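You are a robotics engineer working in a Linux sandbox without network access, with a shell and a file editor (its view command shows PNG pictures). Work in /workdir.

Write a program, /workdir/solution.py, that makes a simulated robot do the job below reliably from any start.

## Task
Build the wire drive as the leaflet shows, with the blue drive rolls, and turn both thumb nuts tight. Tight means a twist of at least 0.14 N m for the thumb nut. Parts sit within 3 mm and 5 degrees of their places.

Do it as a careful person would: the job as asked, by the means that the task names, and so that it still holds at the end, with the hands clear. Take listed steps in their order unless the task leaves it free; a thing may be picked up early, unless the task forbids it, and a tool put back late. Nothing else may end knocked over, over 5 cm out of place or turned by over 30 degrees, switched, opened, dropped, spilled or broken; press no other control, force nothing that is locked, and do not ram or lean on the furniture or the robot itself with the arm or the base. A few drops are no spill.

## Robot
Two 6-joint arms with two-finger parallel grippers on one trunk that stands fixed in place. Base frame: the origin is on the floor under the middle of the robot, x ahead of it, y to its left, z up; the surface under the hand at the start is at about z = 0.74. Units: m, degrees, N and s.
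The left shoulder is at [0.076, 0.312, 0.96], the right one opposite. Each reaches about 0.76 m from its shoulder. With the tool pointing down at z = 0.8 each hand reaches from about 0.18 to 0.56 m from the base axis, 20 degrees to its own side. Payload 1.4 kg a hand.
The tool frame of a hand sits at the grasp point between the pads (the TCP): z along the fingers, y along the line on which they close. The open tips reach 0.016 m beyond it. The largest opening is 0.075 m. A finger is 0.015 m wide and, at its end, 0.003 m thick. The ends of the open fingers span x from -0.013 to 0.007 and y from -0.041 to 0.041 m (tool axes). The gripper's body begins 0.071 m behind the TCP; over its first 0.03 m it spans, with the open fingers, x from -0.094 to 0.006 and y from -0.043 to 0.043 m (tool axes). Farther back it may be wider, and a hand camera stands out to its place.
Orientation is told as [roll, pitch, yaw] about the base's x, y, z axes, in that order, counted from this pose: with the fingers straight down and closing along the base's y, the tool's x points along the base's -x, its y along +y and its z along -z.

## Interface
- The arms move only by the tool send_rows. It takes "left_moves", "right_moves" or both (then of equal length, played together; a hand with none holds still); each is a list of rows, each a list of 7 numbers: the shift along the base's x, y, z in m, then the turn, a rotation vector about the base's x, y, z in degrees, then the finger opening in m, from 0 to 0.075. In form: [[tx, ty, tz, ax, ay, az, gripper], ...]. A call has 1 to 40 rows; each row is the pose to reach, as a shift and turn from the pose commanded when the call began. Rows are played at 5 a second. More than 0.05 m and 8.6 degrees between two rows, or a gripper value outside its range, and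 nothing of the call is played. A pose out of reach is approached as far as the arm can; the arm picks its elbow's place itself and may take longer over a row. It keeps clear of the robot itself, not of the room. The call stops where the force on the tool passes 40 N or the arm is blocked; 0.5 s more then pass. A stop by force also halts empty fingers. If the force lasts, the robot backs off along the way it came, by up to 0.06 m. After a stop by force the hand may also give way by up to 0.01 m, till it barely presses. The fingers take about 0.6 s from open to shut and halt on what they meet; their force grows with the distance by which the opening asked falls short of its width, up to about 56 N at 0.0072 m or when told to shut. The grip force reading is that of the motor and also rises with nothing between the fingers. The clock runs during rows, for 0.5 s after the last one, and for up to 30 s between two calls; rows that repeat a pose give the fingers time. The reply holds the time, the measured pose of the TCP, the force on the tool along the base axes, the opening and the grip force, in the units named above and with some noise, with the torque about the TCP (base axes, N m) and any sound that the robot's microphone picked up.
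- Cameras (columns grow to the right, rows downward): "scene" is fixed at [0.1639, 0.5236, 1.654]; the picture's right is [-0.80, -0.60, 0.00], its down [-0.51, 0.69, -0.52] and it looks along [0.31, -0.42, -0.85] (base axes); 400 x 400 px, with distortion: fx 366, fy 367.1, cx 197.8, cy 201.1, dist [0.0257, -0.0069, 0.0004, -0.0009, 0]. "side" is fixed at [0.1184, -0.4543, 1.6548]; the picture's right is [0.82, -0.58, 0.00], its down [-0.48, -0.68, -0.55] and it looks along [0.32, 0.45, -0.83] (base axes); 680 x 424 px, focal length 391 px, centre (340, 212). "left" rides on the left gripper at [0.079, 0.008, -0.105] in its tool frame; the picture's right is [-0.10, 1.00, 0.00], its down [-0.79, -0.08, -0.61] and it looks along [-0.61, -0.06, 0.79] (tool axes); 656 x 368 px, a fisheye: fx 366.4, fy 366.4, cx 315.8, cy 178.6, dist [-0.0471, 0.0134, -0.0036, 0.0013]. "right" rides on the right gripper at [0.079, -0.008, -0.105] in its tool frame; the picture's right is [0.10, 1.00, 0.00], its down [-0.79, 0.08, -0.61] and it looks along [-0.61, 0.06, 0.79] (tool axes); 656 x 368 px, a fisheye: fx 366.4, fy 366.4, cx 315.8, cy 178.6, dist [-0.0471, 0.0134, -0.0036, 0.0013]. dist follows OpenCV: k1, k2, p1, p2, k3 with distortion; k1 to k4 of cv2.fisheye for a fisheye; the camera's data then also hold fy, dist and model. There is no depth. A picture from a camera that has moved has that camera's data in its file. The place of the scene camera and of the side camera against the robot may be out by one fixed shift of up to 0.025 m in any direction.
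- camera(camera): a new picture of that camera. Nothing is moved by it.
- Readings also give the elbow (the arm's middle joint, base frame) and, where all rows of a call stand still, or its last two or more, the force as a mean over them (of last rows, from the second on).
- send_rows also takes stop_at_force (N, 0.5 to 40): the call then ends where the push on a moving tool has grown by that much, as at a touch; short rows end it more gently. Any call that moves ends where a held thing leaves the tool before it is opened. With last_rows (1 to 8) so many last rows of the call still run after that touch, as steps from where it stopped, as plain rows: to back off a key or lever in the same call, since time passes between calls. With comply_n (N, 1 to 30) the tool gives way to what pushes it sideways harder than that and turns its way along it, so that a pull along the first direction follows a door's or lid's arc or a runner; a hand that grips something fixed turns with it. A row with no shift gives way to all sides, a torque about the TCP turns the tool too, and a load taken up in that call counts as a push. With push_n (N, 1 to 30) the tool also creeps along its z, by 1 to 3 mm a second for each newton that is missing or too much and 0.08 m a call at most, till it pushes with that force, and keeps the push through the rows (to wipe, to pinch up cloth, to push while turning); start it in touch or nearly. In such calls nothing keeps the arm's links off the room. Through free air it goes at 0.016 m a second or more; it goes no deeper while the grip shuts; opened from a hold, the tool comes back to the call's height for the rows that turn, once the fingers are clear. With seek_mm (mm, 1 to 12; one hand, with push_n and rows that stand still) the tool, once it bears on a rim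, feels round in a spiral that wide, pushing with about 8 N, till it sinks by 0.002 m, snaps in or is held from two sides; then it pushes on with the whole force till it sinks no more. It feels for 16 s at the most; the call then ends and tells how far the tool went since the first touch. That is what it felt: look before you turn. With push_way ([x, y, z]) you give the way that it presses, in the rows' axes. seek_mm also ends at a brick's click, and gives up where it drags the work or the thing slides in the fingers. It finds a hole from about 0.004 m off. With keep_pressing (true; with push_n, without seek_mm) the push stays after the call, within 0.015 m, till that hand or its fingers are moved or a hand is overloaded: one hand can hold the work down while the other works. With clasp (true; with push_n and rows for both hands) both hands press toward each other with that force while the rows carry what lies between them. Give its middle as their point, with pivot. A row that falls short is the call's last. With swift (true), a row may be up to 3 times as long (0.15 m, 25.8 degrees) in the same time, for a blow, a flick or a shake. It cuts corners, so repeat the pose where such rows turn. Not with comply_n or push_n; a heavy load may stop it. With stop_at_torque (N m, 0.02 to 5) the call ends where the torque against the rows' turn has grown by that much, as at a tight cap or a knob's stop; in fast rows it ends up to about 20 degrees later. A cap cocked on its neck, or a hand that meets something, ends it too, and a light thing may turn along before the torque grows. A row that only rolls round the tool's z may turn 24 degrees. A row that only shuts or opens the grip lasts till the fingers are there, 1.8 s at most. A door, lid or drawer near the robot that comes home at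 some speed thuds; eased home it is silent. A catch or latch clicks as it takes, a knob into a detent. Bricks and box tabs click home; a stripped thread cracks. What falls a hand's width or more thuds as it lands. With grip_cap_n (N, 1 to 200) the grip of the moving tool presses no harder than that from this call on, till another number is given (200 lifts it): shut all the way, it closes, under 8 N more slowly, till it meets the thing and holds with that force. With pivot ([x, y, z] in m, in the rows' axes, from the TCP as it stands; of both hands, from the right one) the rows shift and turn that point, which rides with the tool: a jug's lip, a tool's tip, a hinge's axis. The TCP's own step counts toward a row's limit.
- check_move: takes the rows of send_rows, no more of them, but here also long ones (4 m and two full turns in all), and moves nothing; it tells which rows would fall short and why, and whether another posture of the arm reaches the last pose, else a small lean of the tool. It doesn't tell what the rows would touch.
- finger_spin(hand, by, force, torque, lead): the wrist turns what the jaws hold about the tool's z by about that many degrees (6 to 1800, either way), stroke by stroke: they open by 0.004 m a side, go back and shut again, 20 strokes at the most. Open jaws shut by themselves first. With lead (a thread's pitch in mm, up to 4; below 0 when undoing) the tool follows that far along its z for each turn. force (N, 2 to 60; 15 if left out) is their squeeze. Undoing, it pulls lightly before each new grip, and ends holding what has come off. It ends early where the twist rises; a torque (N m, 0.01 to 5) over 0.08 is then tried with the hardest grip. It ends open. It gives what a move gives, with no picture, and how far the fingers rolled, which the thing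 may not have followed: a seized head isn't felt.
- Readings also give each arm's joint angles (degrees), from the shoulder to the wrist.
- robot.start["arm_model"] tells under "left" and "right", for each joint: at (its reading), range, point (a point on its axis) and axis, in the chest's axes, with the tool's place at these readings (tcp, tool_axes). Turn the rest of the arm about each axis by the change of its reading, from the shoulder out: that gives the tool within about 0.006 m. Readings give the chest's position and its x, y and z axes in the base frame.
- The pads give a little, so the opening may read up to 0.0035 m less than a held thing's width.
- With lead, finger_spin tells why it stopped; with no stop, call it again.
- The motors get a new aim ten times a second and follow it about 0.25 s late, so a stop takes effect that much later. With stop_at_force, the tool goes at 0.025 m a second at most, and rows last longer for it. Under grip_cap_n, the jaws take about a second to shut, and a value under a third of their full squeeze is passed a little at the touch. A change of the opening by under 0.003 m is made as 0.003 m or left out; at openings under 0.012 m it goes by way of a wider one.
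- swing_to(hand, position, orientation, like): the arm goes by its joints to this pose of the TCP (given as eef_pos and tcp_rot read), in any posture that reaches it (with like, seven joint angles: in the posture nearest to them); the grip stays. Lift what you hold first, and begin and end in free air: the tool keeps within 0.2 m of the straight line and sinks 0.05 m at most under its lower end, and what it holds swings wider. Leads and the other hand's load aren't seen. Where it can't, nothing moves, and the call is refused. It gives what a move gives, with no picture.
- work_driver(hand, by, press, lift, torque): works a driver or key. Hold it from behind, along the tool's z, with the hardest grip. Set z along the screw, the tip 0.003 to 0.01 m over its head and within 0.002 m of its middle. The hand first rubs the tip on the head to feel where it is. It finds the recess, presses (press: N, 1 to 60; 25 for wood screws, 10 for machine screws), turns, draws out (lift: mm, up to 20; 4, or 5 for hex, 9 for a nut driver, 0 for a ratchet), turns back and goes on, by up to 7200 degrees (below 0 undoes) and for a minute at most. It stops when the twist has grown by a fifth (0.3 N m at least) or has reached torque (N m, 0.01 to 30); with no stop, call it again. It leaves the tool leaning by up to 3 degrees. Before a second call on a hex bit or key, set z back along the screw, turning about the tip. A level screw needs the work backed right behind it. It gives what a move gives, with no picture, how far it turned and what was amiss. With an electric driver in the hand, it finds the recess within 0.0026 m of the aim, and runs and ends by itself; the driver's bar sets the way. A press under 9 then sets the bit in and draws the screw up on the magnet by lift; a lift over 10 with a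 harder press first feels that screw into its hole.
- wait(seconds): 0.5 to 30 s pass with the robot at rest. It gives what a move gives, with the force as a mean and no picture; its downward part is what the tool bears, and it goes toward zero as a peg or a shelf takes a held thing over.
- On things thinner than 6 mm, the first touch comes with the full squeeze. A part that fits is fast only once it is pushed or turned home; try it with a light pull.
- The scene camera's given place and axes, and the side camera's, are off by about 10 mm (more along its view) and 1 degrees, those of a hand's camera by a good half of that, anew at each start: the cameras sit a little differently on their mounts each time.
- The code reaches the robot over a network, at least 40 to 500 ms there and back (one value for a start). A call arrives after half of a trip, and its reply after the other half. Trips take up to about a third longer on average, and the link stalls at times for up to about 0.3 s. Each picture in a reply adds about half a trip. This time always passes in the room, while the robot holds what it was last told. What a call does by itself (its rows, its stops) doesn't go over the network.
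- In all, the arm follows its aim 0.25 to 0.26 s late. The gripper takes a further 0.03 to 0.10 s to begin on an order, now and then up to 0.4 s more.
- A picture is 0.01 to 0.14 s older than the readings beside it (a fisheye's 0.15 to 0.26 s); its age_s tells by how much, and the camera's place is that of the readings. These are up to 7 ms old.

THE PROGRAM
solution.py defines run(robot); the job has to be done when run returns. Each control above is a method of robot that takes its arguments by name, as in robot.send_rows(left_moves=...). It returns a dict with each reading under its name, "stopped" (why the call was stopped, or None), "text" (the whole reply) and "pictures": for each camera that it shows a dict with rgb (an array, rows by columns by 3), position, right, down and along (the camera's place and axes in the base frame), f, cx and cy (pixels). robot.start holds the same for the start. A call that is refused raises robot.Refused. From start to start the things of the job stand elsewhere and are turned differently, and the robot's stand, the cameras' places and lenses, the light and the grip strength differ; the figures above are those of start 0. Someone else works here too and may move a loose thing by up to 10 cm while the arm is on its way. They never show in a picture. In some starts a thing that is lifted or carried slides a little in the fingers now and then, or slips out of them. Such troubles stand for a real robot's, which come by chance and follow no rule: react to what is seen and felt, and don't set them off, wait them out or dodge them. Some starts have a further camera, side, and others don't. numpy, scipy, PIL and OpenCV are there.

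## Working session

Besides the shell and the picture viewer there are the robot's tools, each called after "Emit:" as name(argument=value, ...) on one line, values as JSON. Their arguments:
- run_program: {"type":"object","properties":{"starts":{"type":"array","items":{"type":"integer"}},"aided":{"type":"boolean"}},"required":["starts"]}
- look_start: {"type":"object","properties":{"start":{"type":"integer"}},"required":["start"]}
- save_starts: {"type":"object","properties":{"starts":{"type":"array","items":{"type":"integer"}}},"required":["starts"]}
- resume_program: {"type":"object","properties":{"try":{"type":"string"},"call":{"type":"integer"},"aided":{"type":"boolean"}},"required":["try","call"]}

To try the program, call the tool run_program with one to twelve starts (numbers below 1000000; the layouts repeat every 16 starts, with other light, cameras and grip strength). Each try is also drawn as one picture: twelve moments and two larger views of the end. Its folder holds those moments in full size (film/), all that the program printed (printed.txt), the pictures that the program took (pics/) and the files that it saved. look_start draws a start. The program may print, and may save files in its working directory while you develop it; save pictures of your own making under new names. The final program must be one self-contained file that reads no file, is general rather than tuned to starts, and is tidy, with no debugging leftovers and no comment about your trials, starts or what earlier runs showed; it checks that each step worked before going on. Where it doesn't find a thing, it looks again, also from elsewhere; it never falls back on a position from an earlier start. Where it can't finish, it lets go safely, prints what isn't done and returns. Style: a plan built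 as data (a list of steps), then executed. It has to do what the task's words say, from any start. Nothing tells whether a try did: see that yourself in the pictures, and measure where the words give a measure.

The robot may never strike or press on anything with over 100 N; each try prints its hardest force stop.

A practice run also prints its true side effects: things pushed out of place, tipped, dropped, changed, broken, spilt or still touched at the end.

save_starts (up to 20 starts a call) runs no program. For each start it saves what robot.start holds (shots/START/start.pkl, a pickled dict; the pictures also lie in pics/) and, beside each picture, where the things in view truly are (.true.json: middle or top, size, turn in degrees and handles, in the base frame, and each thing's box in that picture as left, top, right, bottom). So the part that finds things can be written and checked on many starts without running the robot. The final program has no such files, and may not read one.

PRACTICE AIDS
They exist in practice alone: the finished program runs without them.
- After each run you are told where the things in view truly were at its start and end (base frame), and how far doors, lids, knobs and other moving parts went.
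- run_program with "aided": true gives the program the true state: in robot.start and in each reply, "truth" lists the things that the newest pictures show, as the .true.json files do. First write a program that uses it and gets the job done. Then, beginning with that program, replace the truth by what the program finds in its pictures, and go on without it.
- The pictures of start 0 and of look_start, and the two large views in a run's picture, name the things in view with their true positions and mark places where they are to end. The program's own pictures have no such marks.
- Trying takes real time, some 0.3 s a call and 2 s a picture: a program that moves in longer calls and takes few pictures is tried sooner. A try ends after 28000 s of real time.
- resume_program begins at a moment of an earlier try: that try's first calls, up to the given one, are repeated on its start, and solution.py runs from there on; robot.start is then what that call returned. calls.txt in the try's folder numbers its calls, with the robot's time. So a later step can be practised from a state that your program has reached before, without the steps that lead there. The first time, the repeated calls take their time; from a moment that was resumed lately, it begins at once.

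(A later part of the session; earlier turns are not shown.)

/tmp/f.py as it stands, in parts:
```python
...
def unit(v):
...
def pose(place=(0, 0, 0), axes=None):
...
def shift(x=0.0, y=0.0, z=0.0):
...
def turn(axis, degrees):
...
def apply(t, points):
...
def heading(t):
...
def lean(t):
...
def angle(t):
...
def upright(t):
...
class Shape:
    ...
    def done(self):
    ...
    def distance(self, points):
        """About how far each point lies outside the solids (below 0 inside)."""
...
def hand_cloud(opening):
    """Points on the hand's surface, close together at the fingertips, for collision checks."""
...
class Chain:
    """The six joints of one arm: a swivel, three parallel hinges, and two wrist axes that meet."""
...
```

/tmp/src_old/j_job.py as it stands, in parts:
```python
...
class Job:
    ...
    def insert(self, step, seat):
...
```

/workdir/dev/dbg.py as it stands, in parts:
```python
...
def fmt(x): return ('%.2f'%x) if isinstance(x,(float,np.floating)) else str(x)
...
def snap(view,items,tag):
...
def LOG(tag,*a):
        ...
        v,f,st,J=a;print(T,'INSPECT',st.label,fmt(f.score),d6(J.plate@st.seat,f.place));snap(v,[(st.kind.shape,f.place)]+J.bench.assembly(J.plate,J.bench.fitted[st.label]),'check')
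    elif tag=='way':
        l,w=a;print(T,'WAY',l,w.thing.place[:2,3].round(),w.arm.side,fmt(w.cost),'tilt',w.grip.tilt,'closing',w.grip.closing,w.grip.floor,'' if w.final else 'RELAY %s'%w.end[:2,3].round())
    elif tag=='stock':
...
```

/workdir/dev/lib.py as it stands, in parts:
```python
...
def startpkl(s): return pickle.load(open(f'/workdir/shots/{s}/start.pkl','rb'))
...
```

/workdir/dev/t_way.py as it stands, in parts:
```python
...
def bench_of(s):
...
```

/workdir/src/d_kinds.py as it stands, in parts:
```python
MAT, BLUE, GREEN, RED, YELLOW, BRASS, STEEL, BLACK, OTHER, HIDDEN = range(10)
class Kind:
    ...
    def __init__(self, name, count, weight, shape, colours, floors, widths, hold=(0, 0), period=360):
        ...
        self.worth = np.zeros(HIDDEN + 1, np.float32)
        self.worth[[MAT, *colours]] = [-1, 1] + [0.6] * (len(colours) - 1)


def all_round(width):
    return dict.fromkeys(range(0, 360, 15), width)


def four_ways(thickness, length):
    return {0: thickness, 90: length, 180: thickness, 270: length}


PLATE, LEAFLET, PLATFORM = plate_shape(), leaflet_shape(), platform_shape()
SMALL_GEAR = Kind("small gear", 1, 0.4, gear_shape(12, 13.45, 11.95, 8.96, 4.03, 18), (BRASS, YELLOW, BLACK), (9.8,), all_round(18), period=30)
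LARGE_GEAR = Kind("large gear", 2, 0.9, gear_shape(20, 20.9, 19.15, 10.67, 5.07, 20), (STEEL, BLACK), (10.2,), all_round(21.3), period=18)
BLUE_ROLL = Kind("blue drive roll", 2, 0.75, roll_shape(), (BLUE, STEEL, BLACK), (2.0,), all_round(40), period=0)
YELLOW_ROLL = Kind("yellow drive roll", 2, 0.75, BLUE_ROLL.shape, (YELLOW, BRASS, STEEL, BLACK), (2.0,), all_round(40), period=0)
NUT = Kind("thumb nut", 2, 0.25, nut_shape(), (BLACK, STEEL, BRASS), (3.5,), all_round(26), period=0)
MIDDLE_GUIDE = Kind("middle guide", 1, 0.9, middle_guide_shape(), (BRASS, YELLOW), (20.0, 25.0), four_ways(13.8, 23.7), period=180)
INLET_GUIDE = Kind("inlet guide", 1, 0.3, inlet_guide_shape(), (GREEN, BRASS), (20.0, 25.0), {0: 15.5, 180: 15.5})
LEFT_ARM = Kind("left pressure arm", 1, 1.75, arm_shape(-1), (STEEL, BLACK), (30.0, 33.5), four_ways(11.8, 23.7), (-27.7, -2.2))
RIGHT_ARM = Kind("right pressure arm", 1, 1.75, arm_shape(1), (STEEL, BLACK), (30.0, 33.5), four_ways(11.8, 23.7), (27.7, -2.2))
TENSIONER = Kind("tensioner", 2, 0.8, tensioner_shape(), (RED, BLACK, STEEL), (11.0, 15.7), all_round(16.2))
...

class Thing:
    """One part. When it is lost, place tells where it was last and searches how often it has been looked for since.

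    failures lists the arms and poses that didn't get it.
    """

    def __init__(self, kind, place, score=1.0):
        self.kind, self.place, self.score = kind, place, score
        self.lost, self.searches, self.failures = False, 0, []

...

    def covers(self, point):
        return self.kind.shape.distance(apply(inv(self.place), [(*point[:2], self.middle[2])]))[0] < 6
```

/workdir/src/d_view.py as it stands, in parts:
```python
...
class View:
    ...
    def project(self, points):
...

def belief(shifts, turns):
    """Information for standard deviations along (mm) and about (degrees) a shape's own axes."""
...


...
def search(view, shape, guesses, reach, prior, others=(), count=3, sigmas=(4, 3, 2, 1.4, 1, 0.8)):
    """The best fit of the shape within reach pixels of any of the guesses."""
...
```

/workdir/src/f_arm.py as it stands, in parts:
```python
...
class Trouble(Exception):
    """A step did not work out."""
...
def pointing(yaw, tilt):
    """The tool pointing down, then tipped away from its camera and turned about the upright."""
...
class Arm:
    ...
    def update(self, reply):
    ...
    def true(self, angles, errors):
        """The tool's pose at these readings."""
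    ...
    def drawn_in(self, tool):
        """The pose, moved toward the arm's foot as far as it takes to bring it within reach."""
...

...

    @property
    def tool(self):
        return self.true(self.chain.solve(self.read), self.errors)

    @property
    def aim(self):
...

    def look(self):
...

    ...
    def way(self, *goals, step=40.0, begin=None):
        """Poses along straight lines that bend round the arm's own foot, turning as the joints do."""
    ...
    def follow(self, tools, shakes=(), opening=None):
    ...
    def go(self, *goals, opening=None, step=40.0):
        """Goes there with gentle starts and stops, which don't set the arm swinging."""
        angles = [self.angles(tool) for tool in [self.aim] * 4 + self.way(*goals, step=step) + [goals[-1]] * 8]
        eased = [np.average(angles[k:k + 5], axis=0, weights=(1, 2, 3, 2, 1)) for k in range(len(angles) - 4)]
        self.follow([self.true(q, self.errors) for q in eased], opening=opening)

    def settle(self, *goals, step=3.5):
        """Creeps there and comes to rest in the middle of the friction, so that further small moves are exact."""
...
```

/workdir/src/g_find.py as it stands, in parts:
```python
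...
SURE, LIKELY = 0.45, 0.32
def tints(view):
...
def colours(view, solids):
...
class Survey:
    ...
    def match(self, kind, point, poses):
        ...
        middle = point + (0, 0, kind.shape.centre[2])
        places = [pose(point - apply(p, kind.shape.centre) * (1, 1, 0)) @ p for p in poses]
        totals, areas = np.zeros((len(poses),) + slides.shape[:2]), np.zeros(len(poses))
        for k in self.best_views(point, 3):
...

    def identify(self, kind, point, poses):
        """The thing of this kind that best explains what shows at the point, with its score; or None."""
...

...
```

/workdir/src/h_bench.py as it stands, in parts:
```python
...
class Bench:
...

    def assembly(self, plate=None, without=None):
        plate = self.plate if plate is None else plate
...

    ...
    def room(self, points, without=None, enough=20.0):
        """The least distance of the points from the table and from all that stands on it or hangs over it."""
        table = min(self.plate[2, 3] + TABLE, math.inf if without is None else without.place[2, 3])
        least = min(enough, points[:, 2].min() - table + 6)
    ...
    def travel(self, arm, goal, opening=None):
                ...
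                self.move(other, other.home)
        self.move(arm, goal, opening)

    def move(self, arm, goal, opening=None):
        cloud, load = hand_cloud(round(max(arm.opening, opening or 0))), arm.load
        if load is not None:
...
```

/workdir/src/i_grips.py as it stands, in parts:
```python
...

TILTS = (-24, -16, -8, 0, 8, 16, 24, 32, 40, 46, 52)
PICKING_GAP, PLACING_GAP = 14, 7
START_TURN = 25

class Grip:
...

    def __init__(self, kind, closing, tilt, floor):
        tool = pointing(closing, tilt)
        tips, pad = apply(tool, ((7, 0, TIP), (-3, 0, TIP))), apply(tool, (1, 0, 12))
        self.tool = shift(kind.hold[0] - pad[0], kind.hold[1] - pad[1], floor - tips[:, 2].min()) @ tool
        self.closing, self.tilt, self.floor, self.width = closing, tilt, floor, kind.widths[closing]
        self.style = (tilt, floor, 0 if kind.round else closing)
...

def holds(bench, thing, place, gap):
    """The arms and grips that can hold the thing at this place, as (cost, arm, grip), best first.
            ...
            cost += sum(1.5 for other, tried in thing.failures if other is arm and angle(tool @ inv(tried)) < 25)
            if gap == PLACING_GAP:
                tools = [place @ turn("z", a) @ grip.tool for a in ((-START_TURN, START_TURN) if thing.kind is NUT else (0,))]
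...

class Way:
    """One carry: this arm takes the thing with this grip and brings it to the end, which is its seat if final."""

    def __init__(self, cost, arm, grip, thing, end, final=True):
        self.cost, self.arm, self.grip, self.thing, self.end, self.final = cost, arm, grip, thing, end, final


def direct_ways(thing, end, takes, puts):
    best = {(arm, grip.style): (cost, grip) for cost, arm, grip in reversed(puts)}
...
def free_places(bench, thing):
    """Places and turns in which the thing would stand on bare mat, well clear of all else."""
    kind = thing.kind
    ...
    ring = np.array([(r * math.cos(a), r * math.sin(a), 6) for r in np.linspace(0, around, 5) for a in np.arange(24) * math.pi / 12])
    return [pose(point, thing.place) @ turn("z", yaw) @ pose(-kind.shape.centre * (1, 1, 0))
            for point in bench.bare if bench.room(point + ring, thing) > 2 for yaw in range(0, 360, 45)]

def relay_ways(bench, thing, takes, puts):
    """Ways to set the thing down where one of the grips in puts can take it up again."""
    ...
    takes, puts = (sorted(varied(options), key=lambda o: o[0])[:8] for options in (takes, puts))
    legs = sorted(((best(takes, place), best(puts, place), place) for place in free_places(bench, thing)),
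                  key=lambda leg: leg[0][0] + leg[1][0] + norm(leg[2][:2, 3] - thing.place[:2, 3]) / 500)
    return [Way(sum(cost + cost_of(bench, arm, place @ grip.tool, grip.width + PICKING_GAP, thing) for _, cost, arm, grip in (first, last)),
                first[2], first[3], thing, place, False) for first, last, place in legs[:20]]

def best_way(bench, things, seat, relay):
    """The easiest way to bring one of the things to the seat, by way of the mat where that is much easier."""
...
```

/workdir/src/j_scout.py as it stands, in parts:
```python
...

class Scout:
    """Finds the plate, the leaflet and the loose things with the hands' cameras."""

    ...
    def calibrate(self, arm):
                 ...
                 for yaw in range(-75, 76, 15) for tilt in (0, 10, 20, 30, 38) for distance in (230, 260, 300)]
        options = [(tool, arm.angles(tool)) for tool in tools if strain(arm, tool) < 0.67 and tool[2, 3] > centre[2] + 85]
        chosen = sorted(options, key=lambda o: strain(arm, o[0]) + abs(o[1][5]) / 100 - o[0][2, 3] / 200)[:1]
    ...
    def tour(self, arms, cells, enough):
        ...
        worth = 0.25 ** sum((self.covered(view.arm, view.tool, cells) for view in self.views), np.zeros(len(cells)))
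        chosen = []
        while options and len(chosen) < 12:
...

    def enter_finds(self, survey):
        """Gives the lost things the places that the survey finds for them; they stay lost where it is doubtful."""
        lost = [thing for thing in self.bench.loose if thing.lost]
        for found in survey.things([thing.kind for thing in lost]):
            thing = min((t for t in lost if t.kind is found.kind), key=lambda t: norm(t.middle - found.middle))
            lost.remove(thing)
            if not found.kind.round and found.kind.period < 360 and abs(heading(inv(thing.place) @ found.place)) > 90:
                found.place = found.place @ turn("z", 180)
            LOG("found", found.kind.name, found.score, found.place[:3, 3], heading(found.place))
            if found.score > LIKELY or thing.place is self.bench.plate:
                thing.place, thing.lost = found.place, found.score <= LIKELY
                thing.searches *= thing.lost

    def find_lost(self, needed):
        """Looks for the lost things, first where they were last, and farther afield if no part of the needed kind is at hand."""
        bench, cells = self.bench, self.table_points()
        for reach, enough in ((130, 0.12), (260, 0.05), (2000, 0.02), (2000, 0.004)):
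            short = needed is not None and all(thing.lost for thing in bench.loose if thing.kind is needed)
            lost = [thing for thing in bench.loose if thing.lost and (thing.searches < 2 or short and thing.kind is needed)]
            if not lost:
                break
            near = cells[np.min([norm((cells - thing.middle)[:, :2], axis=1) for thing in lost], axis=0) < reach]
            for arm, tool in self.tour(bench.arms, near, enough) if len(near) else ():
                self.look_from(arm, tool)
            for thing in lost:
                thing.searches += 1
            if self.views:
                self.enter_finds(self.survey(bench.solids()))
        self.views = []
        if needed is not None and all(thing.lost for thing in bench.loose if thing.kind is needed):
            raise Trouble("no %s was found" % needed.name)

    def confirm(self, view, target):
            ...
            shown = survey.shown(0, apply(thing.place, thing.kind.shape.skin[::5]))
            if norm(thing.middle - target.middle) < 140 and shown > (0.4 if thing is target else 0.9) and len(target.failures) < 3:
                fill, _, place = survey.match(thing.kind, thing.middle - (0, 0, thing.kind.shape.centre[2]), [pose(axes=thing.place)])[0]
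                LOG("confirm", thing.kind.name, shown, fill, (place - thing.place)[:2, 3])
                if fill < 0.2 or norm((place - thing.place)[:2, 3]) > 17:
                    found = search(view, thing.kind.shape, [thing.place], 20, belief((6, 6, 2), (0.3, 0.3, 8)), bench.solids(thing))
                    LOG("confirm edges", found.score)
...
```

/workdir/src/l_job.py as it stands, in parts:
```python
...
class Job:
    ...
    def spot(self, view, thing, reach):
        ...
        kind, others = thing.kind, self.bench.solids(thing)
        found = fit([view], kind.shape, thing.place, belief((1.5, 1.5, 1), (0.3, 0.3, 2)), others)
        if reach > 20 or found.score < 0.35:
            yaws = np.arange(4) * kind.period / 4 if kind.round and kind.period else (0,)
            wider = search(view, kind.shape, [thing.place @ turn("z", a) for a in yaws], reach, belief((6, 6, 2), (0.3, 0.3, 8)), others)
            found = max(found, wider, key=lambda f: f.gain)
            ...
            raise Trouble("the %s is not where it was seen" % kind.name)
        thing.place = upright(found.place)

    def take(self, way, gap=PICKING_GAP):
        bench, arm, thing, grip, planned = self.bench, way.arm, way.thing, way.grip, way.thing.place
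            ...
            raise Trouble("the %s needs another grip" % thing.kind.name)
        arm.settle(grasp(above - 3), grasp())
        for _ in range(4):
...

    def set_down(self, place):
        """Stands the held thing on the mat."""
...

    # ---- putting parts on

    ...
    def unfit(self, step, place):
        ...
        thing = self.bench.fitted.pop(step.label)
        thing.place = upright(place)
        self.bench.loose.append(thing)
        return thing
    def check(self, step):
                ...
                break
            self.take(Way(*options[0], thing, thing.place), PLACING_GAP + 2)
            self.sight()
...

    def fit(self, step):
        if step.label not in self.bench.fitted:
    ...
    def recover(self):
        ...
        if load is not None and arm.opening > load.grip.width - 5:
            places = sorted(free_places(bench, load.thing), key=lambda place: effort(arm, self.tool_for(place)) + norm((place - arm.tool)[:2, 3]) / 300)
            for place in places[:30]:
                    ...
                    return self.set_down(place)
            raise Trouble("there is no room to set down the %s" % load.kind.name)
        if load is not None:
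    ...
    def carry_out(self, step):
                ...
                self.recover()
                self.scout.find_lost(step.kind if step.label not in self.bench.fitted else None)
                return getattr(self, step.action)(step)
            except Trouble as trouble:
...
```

View /workdir/v/a.png

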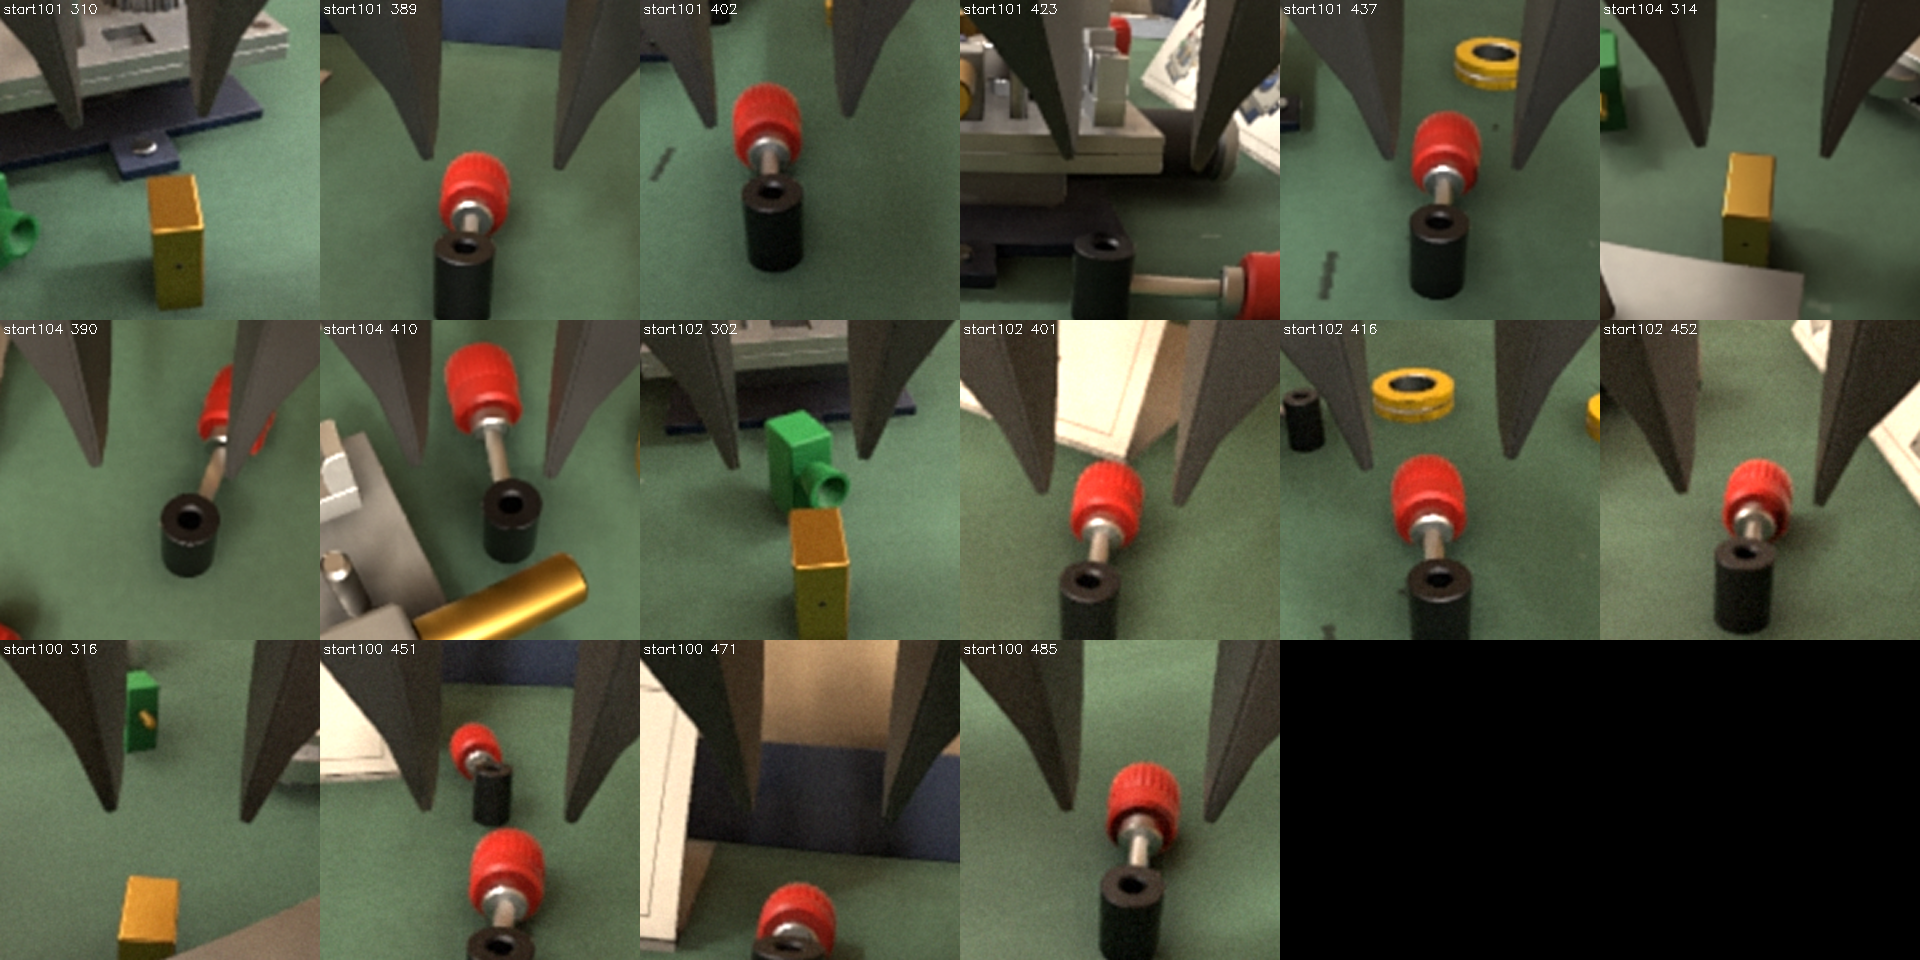

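```bash
cd /workdir; cat > dev/t_rest.py <<'EOF'
from lib import *
for k in KINDS:
    S=k.shape;g=np.stack(np.meshgrid(*[np.arange(a,b,1.0) for a,b in zip(S.skin.min(0),S.skin.max(0))]),-1).reshape(-1,3);c=g[S.distance(g)<0].mean(0)
    pl=ConvexHull(S.skin-c).equations
    dirs=np.random.default_rng(0).normal(size=(3000,3));dirs/=norm(dirs,axis=1)[:,None];V=(S.skin-c)[ConvexHull(S.skin).vertices]
    for it in range(400):
        p=V[(dirs@V.T).argmax(1)];grad=p-dirs*(p*dirs).sum(1)[:,None];dirs-=0.02*grad/(norm(grad,axis=1)[:,None]+0.5);dirs/=norm(dirs,axis=1)[:,None]
    out=[]
    for d in dirs:
        for o in out:
            if (abs(math.asin(d[2])-math.asin(o[0][2]))<0.15 if k.round else d@o[0]>0.97): o[1]+=1;break
        else: out.append([d,1])
    print(k.name,c.round(1),S.skin.mean(0).round(1),[(o[0].round(2).tolist(),round(o[1]/30)) for o in sorted(out,key=lambda o:-o[1])])
d=startpkl(0);print(Chain(d,'left').range)
EOF
cd dev; python3 t_rest.py
```

```text
small gear [ 0.  -0.   7.7] [0.  0.  8.5] [([0.23, -0.91, 0.34], 36), ([0.75, 0.66, -0.0], 29), ([0.01, 0.01, -1.0], 22), ([-0.02, 0.01, 1.0], 13)]
large gear [0.  0.  7.2] [-0.  -0.   8.3] [([0.19, -0.78, 0.6], 36), ([0.0, -0.01, -1.0], 31), ([-0.87, -0.5, 0.0], 21), ([-0.01, -0.01, 1.0], 12)]
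blue drive roll [-0.  -0.   6.3] [-0.  -0.   5.9] [([-0.01, 0.0, 1.0], 39), ([0.01, 0.01, -1.0], 34), ([-0.87, -0.49, 0.02], 27)]
yellow drive roll [-0.  -0.   6.3] [-0.  -0.   5.9] [([-0.01, 0.0, 1.0], 39), ([0.01, 0.01, -1.0], 34), ([-0.87, -0.49, 0.02], 27)]
thumb nut [0.1 0.1 7.8] [-0.   0.   7.5] [([0.77, 0.63, -0.01], 50), ([-0.0, -0.01, 1.0], 27), ([-0.01, -0.01, -1.0], 23)]
middle guide [ 0.2  0.1 17.2] [ 0.  0. 17.] [([0.01, 1.0, -0.01], 30), ([0.0, -1.0, 0.01], 29), ([1.0, 0.0, 0.0], 14), ([-1.0, 0.0, 0.0], 13), ([0.0, -0.01, 1.0], 8), ([-0.01, -0.01, -1.0], 6), ([-0.37, -0.93, -0.02], 0)]
inlet guide [-1.6  0.3 17.5] [-7.8  0.  20.2] [([0.0, 1.0, -0.01], 35), ([-0.0, -1.0, -0.01], 34), ([-0.02, -0.0, 1.0], 11), ([-0.0, -0.01, -1.0], 5), ([-0.73, 0.01, -0.68], 5), ([0.87, 0.01, -0.49], 4), ([-1.0, 0.01, -0.0], 3), ([0.72, 0.0, 0.7], 3), ([-0.77, 0.32, -0.56], 0), ([-0.76, -0.32, -0.56], 0)]
left pressure arm [-19.5 -10.5  15.6] [-13.8  -9.8  14. ] [([-0.01, -0.01, -1.0], 28), ([-0.07, 1.0, -0.0], 23), ([0.21, -0.42, 0.88], 17), ([0.51, -0.3, 0.81], 12), ([0.96, -0.26, -0.0], 9), ([-0.72, -0.69, 0.01], 7), ([-0.37, -0.6, 0.71], 1), ([-0.13, -0.52, 0.84], 1), ([0.12, -0.99, 0.01], 0), ([-0.02, 0.48, -0.88], 0)]
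right pressure arm [ 19.6 -10.4  15.6] [13.8 -9.8 14. ] [([-0.0, 0.02, -1.0], 28), ([0.09, 1.0, 0.0], 24), ([-0.51, -0.32, 0.8], 12), ([-0.0, -0.43, 0.9], 12), ([0.38, -0.59, 0.71], 8), ([-0.97, -0.25, -0.0], 8), ([0.72, -0.69, -0.0], 7)]
tensioner [ 0.  34.7 12.1] [-0.  29.2 12. ] [([-1.0, -0.08, 0.0], 26), ([1.0, -0.09, -0.0], 25), ([-0.0, -0.0, 1.0], 15), ([-0.0, 0.02, -1.0], 13), ([-0.0, 1.0, -0.02], 4), ([-0.81, 0.03, 0.58], 2), ([-0.41, 0.03, -0.91], 2), ([0.53, 0.06, 0.85], 2), ([-0.53, 0.05, 0.85], 2), ([-0.83, 0.03, -0.55], 2), ([0.95, 0.01, -0.33], 2), ([0.53, 0.04, -0.85], 1), ([0.74, 0.02, 0.67], 1), ([0.97, -0.04, 0.25], 1), ([-0.94, -0.02, -0.33], 0), ([0.74, 0.04, -0.67], 0), ([-0.95, 0.01, 0.32], 0), ([0.26, 0.03, 0.97], 0), ([0.88, 0.04, 0.47], 0), ([0.3, 0.04, -0.95], 0), ([-0.3, 0.02, 0.95], 0)]
[[-148.  173.]
 [ -88.  118.]
 [   2.  175.]
 [ -88.   88.]
 [   2.  178.]
 [-118.  118.]]
```

```bash
cd /workdir; cat > dev/ed.py <<'EOF'
def sub(f,a,b):
    f='/workdir/src/'+f;s=open(f).read();assert s.count(a)==1,(f,a,s.count(a));open(f,'w').write(s.replace(a,b))
def between_(f,a,b,new):
    """replace from the start of a up to the start of b (or the end)"""
    f='/workdir/src/'+f;s=open(f).read();assert s.count(a)==1,(f,a,s.count(a));i=s.index(a);j=s.index(b,i) if b else len(s);open(f,'w').write(s[:i]+new+s[j:])
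EOF
python3 - <<'EOF'
import sys;sys.path.insert(0,'dev')
from ed import *
sub('f_arm.py','''        angles = [self.angles(tool) for tool in [self.aim] * 4 + self.way(*goals, step=step) + [goals[-1]] * 8]
        eased = [np.average(angles[k:k + 5], axis=0, weights=(1, 2, 3, 2, 1)) for k in range(len(angles) - 4)]
        self.follow([self.true(q, self.errors) for q in eased], opening=opening)
''','''        ends = [self.angles(tool) for tool in [self.aim] * 5 + self.way(*goals, step=step) + [goals[-1]] * 5]
        angles = np.vstack([np.linspace(a, b, int(np.abs(b - a).max() / 10) + 2)[1:] for a, b in zip(ends, ends[1:])])
        eased = [np.average(angles[k:k + 5], axis=0, weights=(1, 2, 3, 2, 1)) for k in range(len(angles) - 4)]
        self.follow([self.true(q, self.errors) for q in eased], opening=opening)

    def rest(self):
        """Waits till the arm has stopped swinging: a picture is older than the readings beside it."""
        moves = [math.inf]
        while max(moves[-2:]) > 0.6 and len(moves) < 14:
            before = self.read
            self.update(self.robot.wait(seconds=(0.8, 0.5)[len(moves) % 2]))
            moves.append(norm((self.read - before)[:3, 3]))
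        LOG("rest", *np.round(moves[1:], 1))
''')
sub('h_bench.py','''        self.move(arm, goal, opening)

''','''        self.move(arm, goal, opening)
        arm.rest()

''')
sub('j_scout.py','strain(arm, tool) < 0.67','strain(arm, tool) < 0.5')
# ---- kinds
sub('d_kinds.py','{0: 15.5, 180: 15.5}','four_ways(15.5, 19.6)')
between_('d_kinds.py','\n\nclass Thing:',None,'''# The directions, in a part's frame, that can point down when it has fallen over; those that look alike are left out.
FALLS = {SMALL_GEAR: ((0, 1, 0), (0, 0.92, 0.38), (0, 0.01, 1)), LARGE_GEAR: ((0, 1, 0), (0, 0.78, 0.62), (0, 0.01, 1)),
         BLUE_ROLL: ((0, 1, 0),), YELLOW_ROLL: (), NUT: ((0, 1, 0),), MIDDLE_GUIDE: ((0, 1, 0), (1, 0, 0)), TENSIONER: ((1, -0.08, 0),),
         INLET_GUIDE: ((0, 1, 0), (0, -1, 0), (0, 0.01, 1), (-0.73, 0, -0.68), (0.87, 0, -0.49), (-1, 0, 0)),
         LEFT_ARM: ((-0.08, 1, 0), (0.5, -0.3, 0.8), (0, -0.43, 0.9), (0.96, -0.26, 0), (-0.72, -0.69, 0)),
         RIGHT_ARM: ((0.08, 1, 0), (-0.5, -0.3, 0.8), (0, -0.43, 0.9), (-0.96, -0.26, 0), (0.72, -0.69, 0))}


class Thing:
    """One part. When it is lost, place tells where it was last and searches how often it has been looked for since.

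    failures lists the arms and poses that didn't get it.
    """

    def __init__(self, kind, place, score=1.0):
        self.kind, self.place, self.score = kind, place, score
        self.lost, self.searches, self.failures = False, 0, []

    @property
    def middle(self):
        return apply(self.place, self.kind.shape.centre)

    @property
    def fallen(self):
        return lean(self.place) > 12

    def covers(self, point):
        return self.kind.shape.distance(apply(inv(self.place), [(*point[:2], self.middle[2])]))[0] < 6
''')
sub('d_kinds.py','''        self.worth[[MAT, *colours]] = [-1, 1] + [0.6] * (len(colours) - 1)
''','''        self.worth[[MAT, *colours]] = [-1, 1] + [0.6] * (len(colours) - 1)

    def levels(self, place):
        """The heights of the part's lowest and highest point."""
        heights = apply(place, self.shape.skin)[:, 2]
        return heights.min(), heights.max()

    def tipped(self, vector):
        """The part turned by this rotation vector and resting on the level 0, with its middle over the origin."""
        place = pose(axes=rot(vector))
        return shift(*-apply(place, self.shape.centre)[:2], -self.levels(place)[0]) @ place

    def poses(self, down=None):
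        """The ways in which it can face when it rests with that direction down, or stands upright."""
        if down is None:
            return [turn("z", a) @ self.tipped((0, 0, 0)) for a in ((0,) if self.round else range(0, self.period, 15))]
        rest = self.tipped(unit((-down[1], down[0], 0)) * math.acos(-unit(down)[2]))
        return [turn("z", a) @ rest for a in range(0, 360, 15)]
''')
between_('d_view.py','def belief(','def fit(','''def belief(shifts, turns, place=np.eye(4)):
    """Information for standard deviations along (mm) and about (degrees) the axes in which a shape has this place."""
    change = np.kron(np.eye(2), place[:3, :3])
    return change.T @ np.diag(np.r_[np.broadcast_to(shifts, 3), np.radians(np.broadcast_to(turns, 3))] ** -2.0) @ change


''')
# ---- survey
sub('g_find.py','''        places = [pose(point - apply(p, kind.shape.centre) * (1, 1, 0)) @ p for p in poses]
''','''        places = [pose(point) @ p for p in poses]
''')
between_('g_find.py','    def identify(',"        chosen = []",'''    def identify(self, kind, point, down=None):
        """The thing of this kind, upright or with that side down, that best explains what shows at the point; or None."""
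        matches, things = self.match(kind, point, kind.poses(down)), []
        for fill, cover, place in matches[:4]:
            if fill > 0.2 and cover > 0.8 * matches[0][1]:
                prior = belief((4, 4, 2), (0.5, 0.5, 8) if down is None else (3, 3, 8), place)
                fits = [search(self.views[k], kind.shape, [place], 5, prior, self.solids, 1, (2.5, 1.6, 1))
                        for k in self.best_views(apply(place, kind.shape.centre), 3)]
                fits = sorted(fits, key=lambda f: -f.score * min(1, f.length / 100))[:2]
                if fits:
                    score = np.mean([f.score for f in fits]) + 0.3 * (fill - 0.65) - 0.04 * (down is not None)
                    things.append(Thing(kind, fits[0].place, score))
        return max(things, key=lambda thing: thing.score, default=None)

    def things(self, wanted, shaken=()):
        """The most likely places of things of the wanted kinds. The shaken kinds may have fallen over."""
        shares, found = self.shares(8), []
        for kind in (k for k in KINDS if k in wanted):
            for point in self.spots(shares, (YELLOW, BRASS) if kind.colours[0] in (YELLOW, BRASS) else kind.colours[:1])[:10]:
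                sure = [t for t in found if t.score > SURE]
                if sum(t.kind is kind for t in sure) < wanted.count(kind) and not any(t.covers(point) for t in sure):
                    found += filter(None, [self.identify(kind, point, down) for down in (None, *FALLS[kind] * (kind in shaken))])
''')
sub('j_scout.py','''survey.match(thing.kind, thing.middle - (0, 0, thing.kind.shape.centre[2]), [pose(axes=thing.place)])[0]''',
'''survey.match(thing.kind, foot, [pose(-foot) @ thing.place])[0]''')
sub('j_scout.py','''len(target.failures) < 3:
''','''len(target.failures) < 3:
                foot = thing.middle - (0, 0, thing.kind.shape.centre[2])
''')
sub('j_scout.py','''20, belief((6, 6, 2), (0.3, 0.3, 8)), bench.solids(thing))''','''20, thing.doubt(6, 8), bench.solids(thing))''')
sub('d_kinds.py','''    def covers(self, point):''','''    def doubt(self, shifts, yaw):
        """The belief that it has slid by about so many millimetres and turned by about so many degrees."""
        tip = 2.5 if self.fallen else 0.3
        return belief((shifts, shifts, min(2, shifts / 1.5)), (tip, tip, yaw), self.place)

    def covers(self, point):''')
sub('l_job.py','''thing.place, belief((1.5, 1.5, 1), (0.3, 0.3, 2)), others)''','''thing.place, thing.doubt(1.5, 2), others)''')
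sub('l_job.py','''reach, belief((6, 6, 2), (0.3, 0.3, 8)), others)''','''reach, thing.doubt(6, 8), others)''')
sub('l_job.py','''        thing.place = upright(found.place)

''','''        thing.place = found.place if thing.fallen else upright(found.place)

''')
between_('j_scout.py','    def enter_finds(','    def find_lost(','''    def enter_finds(self, survey):
        """Gives the lost things the places that the survey finds for them; they stay lost where it is doubtful."""
        lost = [thing for thing in self.bench.loose if thing.lost]
        shaken = [thing.kind for thing in lost if thing.shaken]
        for found in survey.things([thing.kind for thing in lost], shaken):
            thing = min((t for t in lost if t.kind is found.kind), key=lambda t: norm(t.middle - found.middle))
            lost.remove(thing)
            LOG("found", found.kind.name, found.score, found.place[:3, 3], heading(found.place), lean(found.place))
            if found.score > LIKELY or thing.place is self.bench.plate:
                thing.place, thing.lost = found.place, found.score <= LIKELY
                thing.searches *= thing.lost
                if thing.shaken and not thing.lost and (thing.fallen or thing.kind is MIDDLE_GUIDE):
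                    self.examine(thing)

    def examine(self, thing):
        """Looks closely at how the thing lies, along its x if that can be done."""
        bench, options = self.bench, []
        for arm, yaw, tilt in itertools.product(bench.arms, range(0, 360, 15), (8, 20, 32)):
            tool = viewpoint(thing.middle, yaw, tilt, 205)
            eye = (tool @ arm.mount)[:3, 3]
            facing = abs(unit(eye - thing.middle) @ thing.place[:3, 0])
            if effort(arm, tool) < math.inf:
                options.append((cost_of(bench, arm, tool, 75, None) + 20 * blindness(bench, thing, thing.place, eye) - 10 * facing, arm, tool))
        cost, arm, tool = min(options, key=lambda option: option[0], default=(math.inf, None, None))
        if cost < math.inf:
            view = self.look_from(arm, tool)
            found = self.survey(bench.solids(thing)).best_at(thing.kind, thing.middle * (1, 1, 0) + (0, 0, bench.table), True)
            LOG("examine", view, found)
            if found is not None and found.score > LIKELY:
                thing.place = right_way_up(view, found.place) if thing.kind is MIDDLE_GUIDE else found.place

''')
sub('j_scout.py','''class Scout:
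''','''def right_way_up(view, place):
    """The middle guide's place or its reverse, whichever puts its wire hole on the darker spot."""
    def darkness(guess):
        face = math.copysign(11.85, apply(inv(guess), view.frame[:3, 3])[0])
        patch = np.dstack([np.full((11, 11), face), *np.meshgrid(np.linspace(-2.5, 2.5, 11), np.linspace(18.4, 23.4, 11))])
        light = cv2.remap(tints(view)[..., 2].copy(), view.project(apply(guess, patch)).astype(np.float32), None, cv2.INTER_LINEAR)
        LOG("hole", light.min() - np.median(light))
        return light.min() - np.median(light)

    return min((place, place @ shift(z=34) @ turn("x", 180)), key=darkness)


class Scout:
''')
sub('g_find.py','''    def things(self, wanted, shaken=()):''','''    def best_at(self, kind, point, shaken):
        """The same over all the ways in which it can rest, if it has been shaken."""
        things = filter(None, [self.identify(kind, point, down) for down in (None, *FALLS[kind] * shaken)])
        return max(things, key=lambda thing: thing.score, default=None)

    def things(self, wanted, shaken=()):''')
sub('g_find.py','''[self.identify(kind, point, down) for down in (None, *FALLS[kind] * (kind in shaken))])''','''[self.best_at(kind, point, kind in shaken)])''')
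sub('d_kinds.py','''    failures lists the arms and poses that didn't get it.
''','''    It is shaken once the fingers have been at it; failures lists the arms and poses that didn't get it.
''')
sub('d_kinds.py','self.lost, self.searches, self.failures = False, 0, []','self.lost, self.searches, self.shaken, self.failures = False, 0, False, []')
sub('h_bench.py','''    def assembly(self''','''    @property
    def table(self):
        return self.plate[2, 3] + TABLE

    def assembly(self''')
sub('h_bench.py','min(self.plate[2, 3] + TABLE, math.inf','min(self.table, math.inf')
# ---- grips
sub('i_grips.py','''TILTS = (-24, -16, -8, 0, 8, 16, 24, 32, 40, 46, 52)
PICKING_GAP, PLACING_GAP = 14, 7
''','''TILTS = (-24, -16, -8, 0, 8, 16, 24, 28, 32, 36, 40, 44, 48, 52)
PICKING_GAP, TIGHT_GAP, PLACING_GAP = 14, 9, 7
''')
sub('i_grips.py','def __init__(self, kind, closing, tilt, floor):','def __init__(self, kind, closing, tilt, floor, back=0):')
sub('i_grips.py','floor - tips[:, 2].min()) @ tool\n','floor - tips[:, 2].min()) @ tool @ shift(z=-back)\n')
between_('i_grips.py','class Way:','def direct_ways','''class Way:
    """One carry: this arm takes the thing with this grip and brings it to the end, which is its seat if final."""

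    def __init__(self, cost, arm, grip, thing, end, final=True):
        self.cost, self.arm, self.grip, self.thing, self.end, self.final = cost, arm, grip, thing, end, final


''')
between_('i_grips.py','    return [pose(point, thing.place)','def relay_ways','''    return [pose(point, upright(thing.place)) @ turn("z", yaw)
            for point in bench.bare if bench.room(point + ring, thing) > 2 for yaw in range(0, 360, 45)]


''')
sub('i_grips.py','"""Places and turns in which the thing would stand on bare mat, well clear of all else."""','"""Places on bare mat, each in several turns, where the thing would be well clear of all else."""')
sub('i_grips.py','def relay_ways(bench, thing, takes, puts):','def relay_ways(bench, thing, takes, puts, gap):')
sub('i_grips.py','''    legs = sorted(((best(takes, place), best(puts, place), place) for place in free_places(bench, thing)),
''','''    standing = thing.kind.tipped((0, 0, 0))
    legs = sorted(((best(takes, place @ standing), best(puts, place @ standing), place @ standing) for place in free_places(bench, thing)),
''')
sub('i_grips.py','grip.width + PICKING_GAP, thing) for _, cost','grip.width + gap, thing) for _, cost')
between_('i_grips.py','def best_way(',None,'''def fallen_grip(thing, closing, tilt, gap):
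    """The best grip of this closing and tilt for turning a fallen thing up, and how the thing is set down from it; or None.

    It is set down nearly upright, or on its side if it is upside down.
    """
    kind, options = thing.kind, []
    cloud, lowest = hand_cloud(round(kind.widths[closing] + gap)), kind.levels(thing.place)[0]
    pads = np.array(list(itertools.product((-2, 2, 6), (1 - kind.widths[closing] / 2, kind.widths[closing] / 2 - 1), (7, 11, 15))))
    for floor, back in itertools.product(np.arange(kind.height, -8, -2.5), (0, 3, 6)):
        grip = Grip(kind, closing, tilt, floor, back)
        touch = np.mean(kind.shape.distance(apply(grip.tool, pads)) < 0.3)
        if touch < 0.3 or apply(thing.place @ grip.tool, cloud)[:, 2].min() < lowest + 1:
            continue
        clear = min(kind.shape.distance(apply(pose(thing.place[2, :3] * rise) @ grip.tool, cloud)).min() for rise in (0, 6, 12, 20))
        for slant in range(0, 19, 3) if clear > 1 else ():
            end = kind.tipped(grip.tool[:3, 1] * math.radians(math.copysign(slant + 90 * (lean(thing.place) > 135), tilt)))
            if apply(end @ grip.tool, cloud)[:, 2].min() > 4:
                options.append((2 * (1 - touch) + max(0, 3 - clear) ** 2 / 2 + (slant / 12) ** 2, grip, end))
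                break
    return min(options, key=lambda option: option[0], default=None)


def righting_ways(bench, thing, gap):
    """Ways to stand a fallen thing up on the mat."""
    takes = []
    for closing, tilt in itertools.product(thing.kind.widths, range(-178, 180, 4)):
        _, across, along = (thing.place @ pointing(closing, tilt))[2, :3]
        if abs(across) < 0.2 and along < -0.55 and (option := fallen_grip(thing, closing, tilt, gap)):
            cost, grip, end = option
            takes += [(cost + cost_at(bench, arm, thing, thing.place @ grip.tool, grip.width + gap), arm, grip, end) for arm in bench.arms]
    takes = sorted((take for take in takes if take[0] < math.inf), key=lambda take: take[0])[:8]
    legs = sorted(((cost + norm(place[:2, 3] - thing.place[:2, 3]) / 500, effort(arm, place @ end @ grip.tool), arm, grip, place @ end)
                   for place in free_places(bench, thing) for cost, arm, grip, end in takes), key=lambda leg: leg[0] + leg[1])
    return [Way(cost + 5 + cost_of(bench, arm, end @ grip.tool, grip.width + gap, thing), arm, grip, thing, end, False)
            for cost, _, arm, grip, end in legs[:60]]


def best_way(bench, things, seat, relay, gap):
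    """The easiest way to bring one of the things to the seat, by way of the mat where that is much easier; or None."""
    ways, options = [], []
    for thing in things:
        takes, puts = holds(bench, thing, thing.place, gap), holds(bench, thing, seat, PLACING_GAP)
        ways += direct_ways(thing, seat, takes, puts) if takes or not thing.fallen else righting_ways(bench, thing, gap)
        options += [(thing, takes, puts)] * bool(takes and puts)
    least = min((way.cost for way in ways), default=math.inf)
    for thing, takes, puts in options:
        if least == math.inf or relay and takes[0][0] + puts[0][0] + 2.5 < least:
            ways += [way for way in relay_ways(bench, thing, takes, puts, gap) if way.cost + 2.5 < least]
    return min((way for way in ways if way.cost < math.inf), key=lambda way: way.cost, default=None)
''')
between_('i_grips.py','def holds(','            if gap == PLACING_GAP','''def cost_at(bench, arm, thing, tool, opening, place=None):
    """The cost of holding the thing from this pose: more where the camera can't see it, or such a grip has failed."""
    cost = cost_of(bench, arm, tool, opening, thing)
    if cost < math.inf:
        cost += 4 * blindness(bench, thing, thing.place if place is None else place, (tool @ arm.mount)[:3, 3]) ** 2
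        cost += sum(1.5 for other, tried in thing.failures if other is arm and angle(tool @ inv(tried)) < 25)
    return cost


def holds(bench, thing, place, gap):
    """The arms and grips that can hold the thing at this place, as (cost, arm, grip), best first.

    On the plate the elbow has to be well bent, also while a nut is turned: a stretched arm follows badly.
    """
    options = []
    for arm, grip in itertools.product(bench.arms, grips_of(thing.kind)):
        cost = cost_at(bench, arm, thing, place @ grip.tool, grip.width + gap, place) + grip.cost / 2
        if cost < math.inf:
''')
# ---- job
between_('l_job.py','    def take(self','        arm.settle(grasp(above - 3)','''    def take(self, way, gap, from_mat=True):
        bench, arm, thing, grip, planned = self.bench, way.arm, way.thing, way.grip, way.thing.place

        def grasp(rise=0.0):
            place = pose(thing.place[:3, 3], planned) if thing.kind.round else thing.place
            return arm.drawn_in(shift(z=rise) @ place @ grip.tool)

        lowest, highest = thing.kind.levels(planned)
        self.arm, above = arm, max(highest + 16, lowest + 36) - apply(planned @ grip.tool, ((7, 0, TIP), (-3, 0, TIP)))[:, 2].min()
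        thing.failures.append((arm, grasp()))
        bench.travel(arm, grasp(above), opening=grip.width + gap)
        view = arm.look()
        if from_mat:
            self.scout.confirm(view, thing)
        self.spot(view, thing, 30)
        if from_mat and cost_of(bench, arm, grasp(), grip.width + gap, thing) == math.inf:
            raise Trouble("the %s needs another grip" % thing.kind.name)
        thing.shaken = True
''')
between_('l_job.py','    def set_down(','    # ---- putting parts on','''    def set_down(self, place, gap):
        """Sets the held thing on the mat. If it leans a little, it drops onto its foot."""
        bench, thing, width = self.bench, self.load.thing, self.load.grip.width
        bench.travel(self.arm, self.tool_for(place, 30))
        self.sight()
        self.arm.settle(self.tool_for(place, 8), step=6)
        self.lower(place, 1.3)
        thing.lost = lean(place) > 1
        thing.place = self.held_place() if thing.lost else pose((*self.held_place()[:2, 3], place[2, 3]), upright(self.held_place()))
        bench.loose.append(thing)
        self.let_go(width + gap)

    def fetch(self, step):
        """Takes up a part for this step. Returns the pose on the plate in which it is to go on."""
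        bench = self.bench
        for relay in (True, False, False, False):
            self.scout.find_lost(step.kind)
            things = [thing for thing in bench.loose if thing.kind is step.kind and not thing.lost]
            for gap in (PICKING_GAP, TIGHT_GAP):
                if way := best_way(bench, things, bench.plate @ step.seat @ turn("z", step.swing), relay, gap):
                    break
            else:
                for thing in things:
                    thing.lost = True
                break
            LOG("way", step.label, way)
            self.take(way, gap)
            end = way.end @ turn("z", heading(way.grip.tool @ self.load.held) * step.kind.round)
            if way.final:
                return inv(bench.plate) @ end
            self.set_down(end, gap)
        raise Trouble("no arm can bring the %s" % step.label)

''')
sub('l_job.py','thing, thing.place), PLACING_GAP + 2)','thing, thing.place), TIGHT_GAP, from_mat=False)')
between_('l_job.py','            places = sorted(free_places','            raise Trouble("there is no room','''            rests = [load.kind.tipped(load.grip.tool[:3, 1] * math.radians(a)) for a in (0, math.copysign(90, load.grip.tilt))]
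            for rest in rests:
                places = sorted((place @ rest for place in free_places(bench, load.thing)),
                                key=lambda place: effort(arm, place @ inv(load.held)) + norm((place - arm.tool)[:2, 3]) / 300)
                for place in places[:30]:
                    if cost_of(bench, arm, self.tool_for(place), load.grip.width + PICKING_GAP, None) < math.inf:
                        return self.set_down(place, PICKING_GAP)
''')
sub('l_job.py','''                self.scout.find_lost(step.kind if step.label not in self.bench.fitted else None)
''','')
sub('l_job.py','''        thing.place = upright(place)
        self.bench.loose.append(thing)''','''        thing.place, thing.shaken = upright(place), True
        self.bench.loose.append(thing)''')
sub('j_scout.py','short = needed is not None and all(','short = all(')
sub('j_scout.py','if needed is not None and all(','if all(')
EOF
python3 - <<'EOF'
s=open('/workdir/dev/dbg.py').read()
s=s.replace("    elif tag=='way':","    elif tag=='rest':\n        if len(a)>2: print(T,'rest',*a)\n    elif tag=='examine':\n        v,f=a\n        if f: print(T,'examine',f.kind.name,fmt(f.score),f.place[:3,3],fmt(lean(f.place)));snap(v,[(f.kind.shape,f.place)],'examine')\n    elif tag=='way':")
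s=s.replace("'' if w.final else 'RELAY %s'%w.end[:2,3].round())","'' if w.final else 'RELAY %s lean %.0f>%.0f'%(w.end[:2,3].round(),lean(w.thing.place),lean(w.end)))")
open('/workdir/dev/dbg.py','w').write(s)
EOF
cat > dev/t_fall.py <<'EOF'
from t_way import *
import lib as L
L.LOG=lambda *a:None
rng=np.random.default_rng(int(sys.argv[1]));N=int(sys.argv[2])
for k in [eval(x) for x in sys.argv[3:]]:
  for down in FALLS[k]:
    out=[];t0=time.time()
    for i in range(N):
        s=rng.integers(16);B=bench_of(s);th=[t for t in B.loose if t.kind is k][0]
        n=[st.kind for st in PLAN].index(k)
        for st in PLAN[:n]:
            if st.action!='tighten': B.loose.remove([t for t in B.loose if t.kind is st.kind][0]);B.fitted[st.label]=Thing(st.kind,st.seat)
        p0=th.middle*(1,1,0)+(0,0,740)
        while True:
            p=p0+np.r_[rng.normal(0,20,2),0]+unit((B.plate[:3,3]-p0)*(1,1,0))*rng.uniform(0,80)
            th.place=pose(p)@turn('z',rng.uniform(0,15))@k.poses(down)[rng.integers(24)]
            if B.room(apply(th.place,k.shape.skin)+(0,0,2),th)>0: break
        w=None
        for gap in (14,9):
            w=best_way(B,[th],B.plate@PLAN[n].seat,True,gap)
            if w: break
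        out.append('NONE(%d %.0f,%.0f)'%(s,*p[:2]) if w is None else '%.1f[t%d f%.0f l%.0f%s]'%(w.cost,w.grip.tilt,w.grip.floor,lean(w.end),'g'*(gap==9)))
    print(k.name,down,'%.1fs'%((time.time()-t0)/N),' '.join(out),flush=True)
EOF
cd dev; (python3 t_fall.py 0 10 MIDDLE_GUIDE TENSIONER NUT > ../v/f1.txt 2>&1 &) ; timeout 550 python3 t_fall.py 0 6 INLET_GUIDE; cat ../v/f1.txt
```

```text
inlet guide (0, 1, 0) 4.1s 10.0[t78 f26 l18g] 7.9[t66 f26 l6g] NONE(4 526,153) 7.4[t-46 f24 l0g] NONE(6 541,144) 10.0[t78 f26 l18g]
inlet guide (0, -1, 0) 4.3s 7.4[t-46 f24 l0g] NONE(15 523,163) 9.9[t-62 f26 l15g] 7.4[t58 f26 l0g] 7.3[t-46 f24 l0g] 7.3[t-46 f24 l0g]
inlet guide (0, 0.01, 1) 5.1s 5.8[t-126 f16 l90] 10.5[t-138 f9 l102] 5.4[t138 f14 l90] 5.7[t138 f14 l90] 5.7[t138 f14 l90] 5.5[t-126 f16 l90]
inlet guide (-0.73, 0, -0.68) 1.7s 5.8[t40 f20 l0] 3.8[t8 f25 l0] 5.6[t40 f25 l0] 9.9[t-46 f19 l6] 5.8[t44 f20 l0] 5.8[t40 f20 l0]
inlet guide (0.87, 0, -0.49) 1.5s 6.7[t66 f19 l9] 4.7[t32 f20 l0] 4.9[t-8 f20 l0] 6.5[t40 f20 l0] 7.5[t52 f20 l0] 4.8[t-8 f20 l0]
inlet guide (-1, 0, 0) 3.5s 7.1[t48 f20 l0] 6.7[t48 f20 l0] 5.6[t-34 f16 l0] 7.9[t52 f20 l0] 5.5[t-34 f16 l0] NONE(3 542,326)
middle guide (0, 1, 0) 3.2s NONE(13 414,157) 10.9[t78 f26 l18] NONE(4 477,44) NONE(4 470,55) NONE(13 433,118) NONE(15 469,155) 8.1[t-54 f16 l12] NONE(6 491,271) 7.0[t-50 f14 l9] NONE(14 554,161)
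middle guide (1, 0, 0) 4.4s NONE(0 482,159) NONE(3 443,147) NONE(10 526,168) NONE(13 409,106) NONE(1 515,166) 7.4[t70 f21 l12] 7.4[t-38 f16 l0] NONE(8 484,-274) NONE(11 578,122) NONE(8 511,-277)
```

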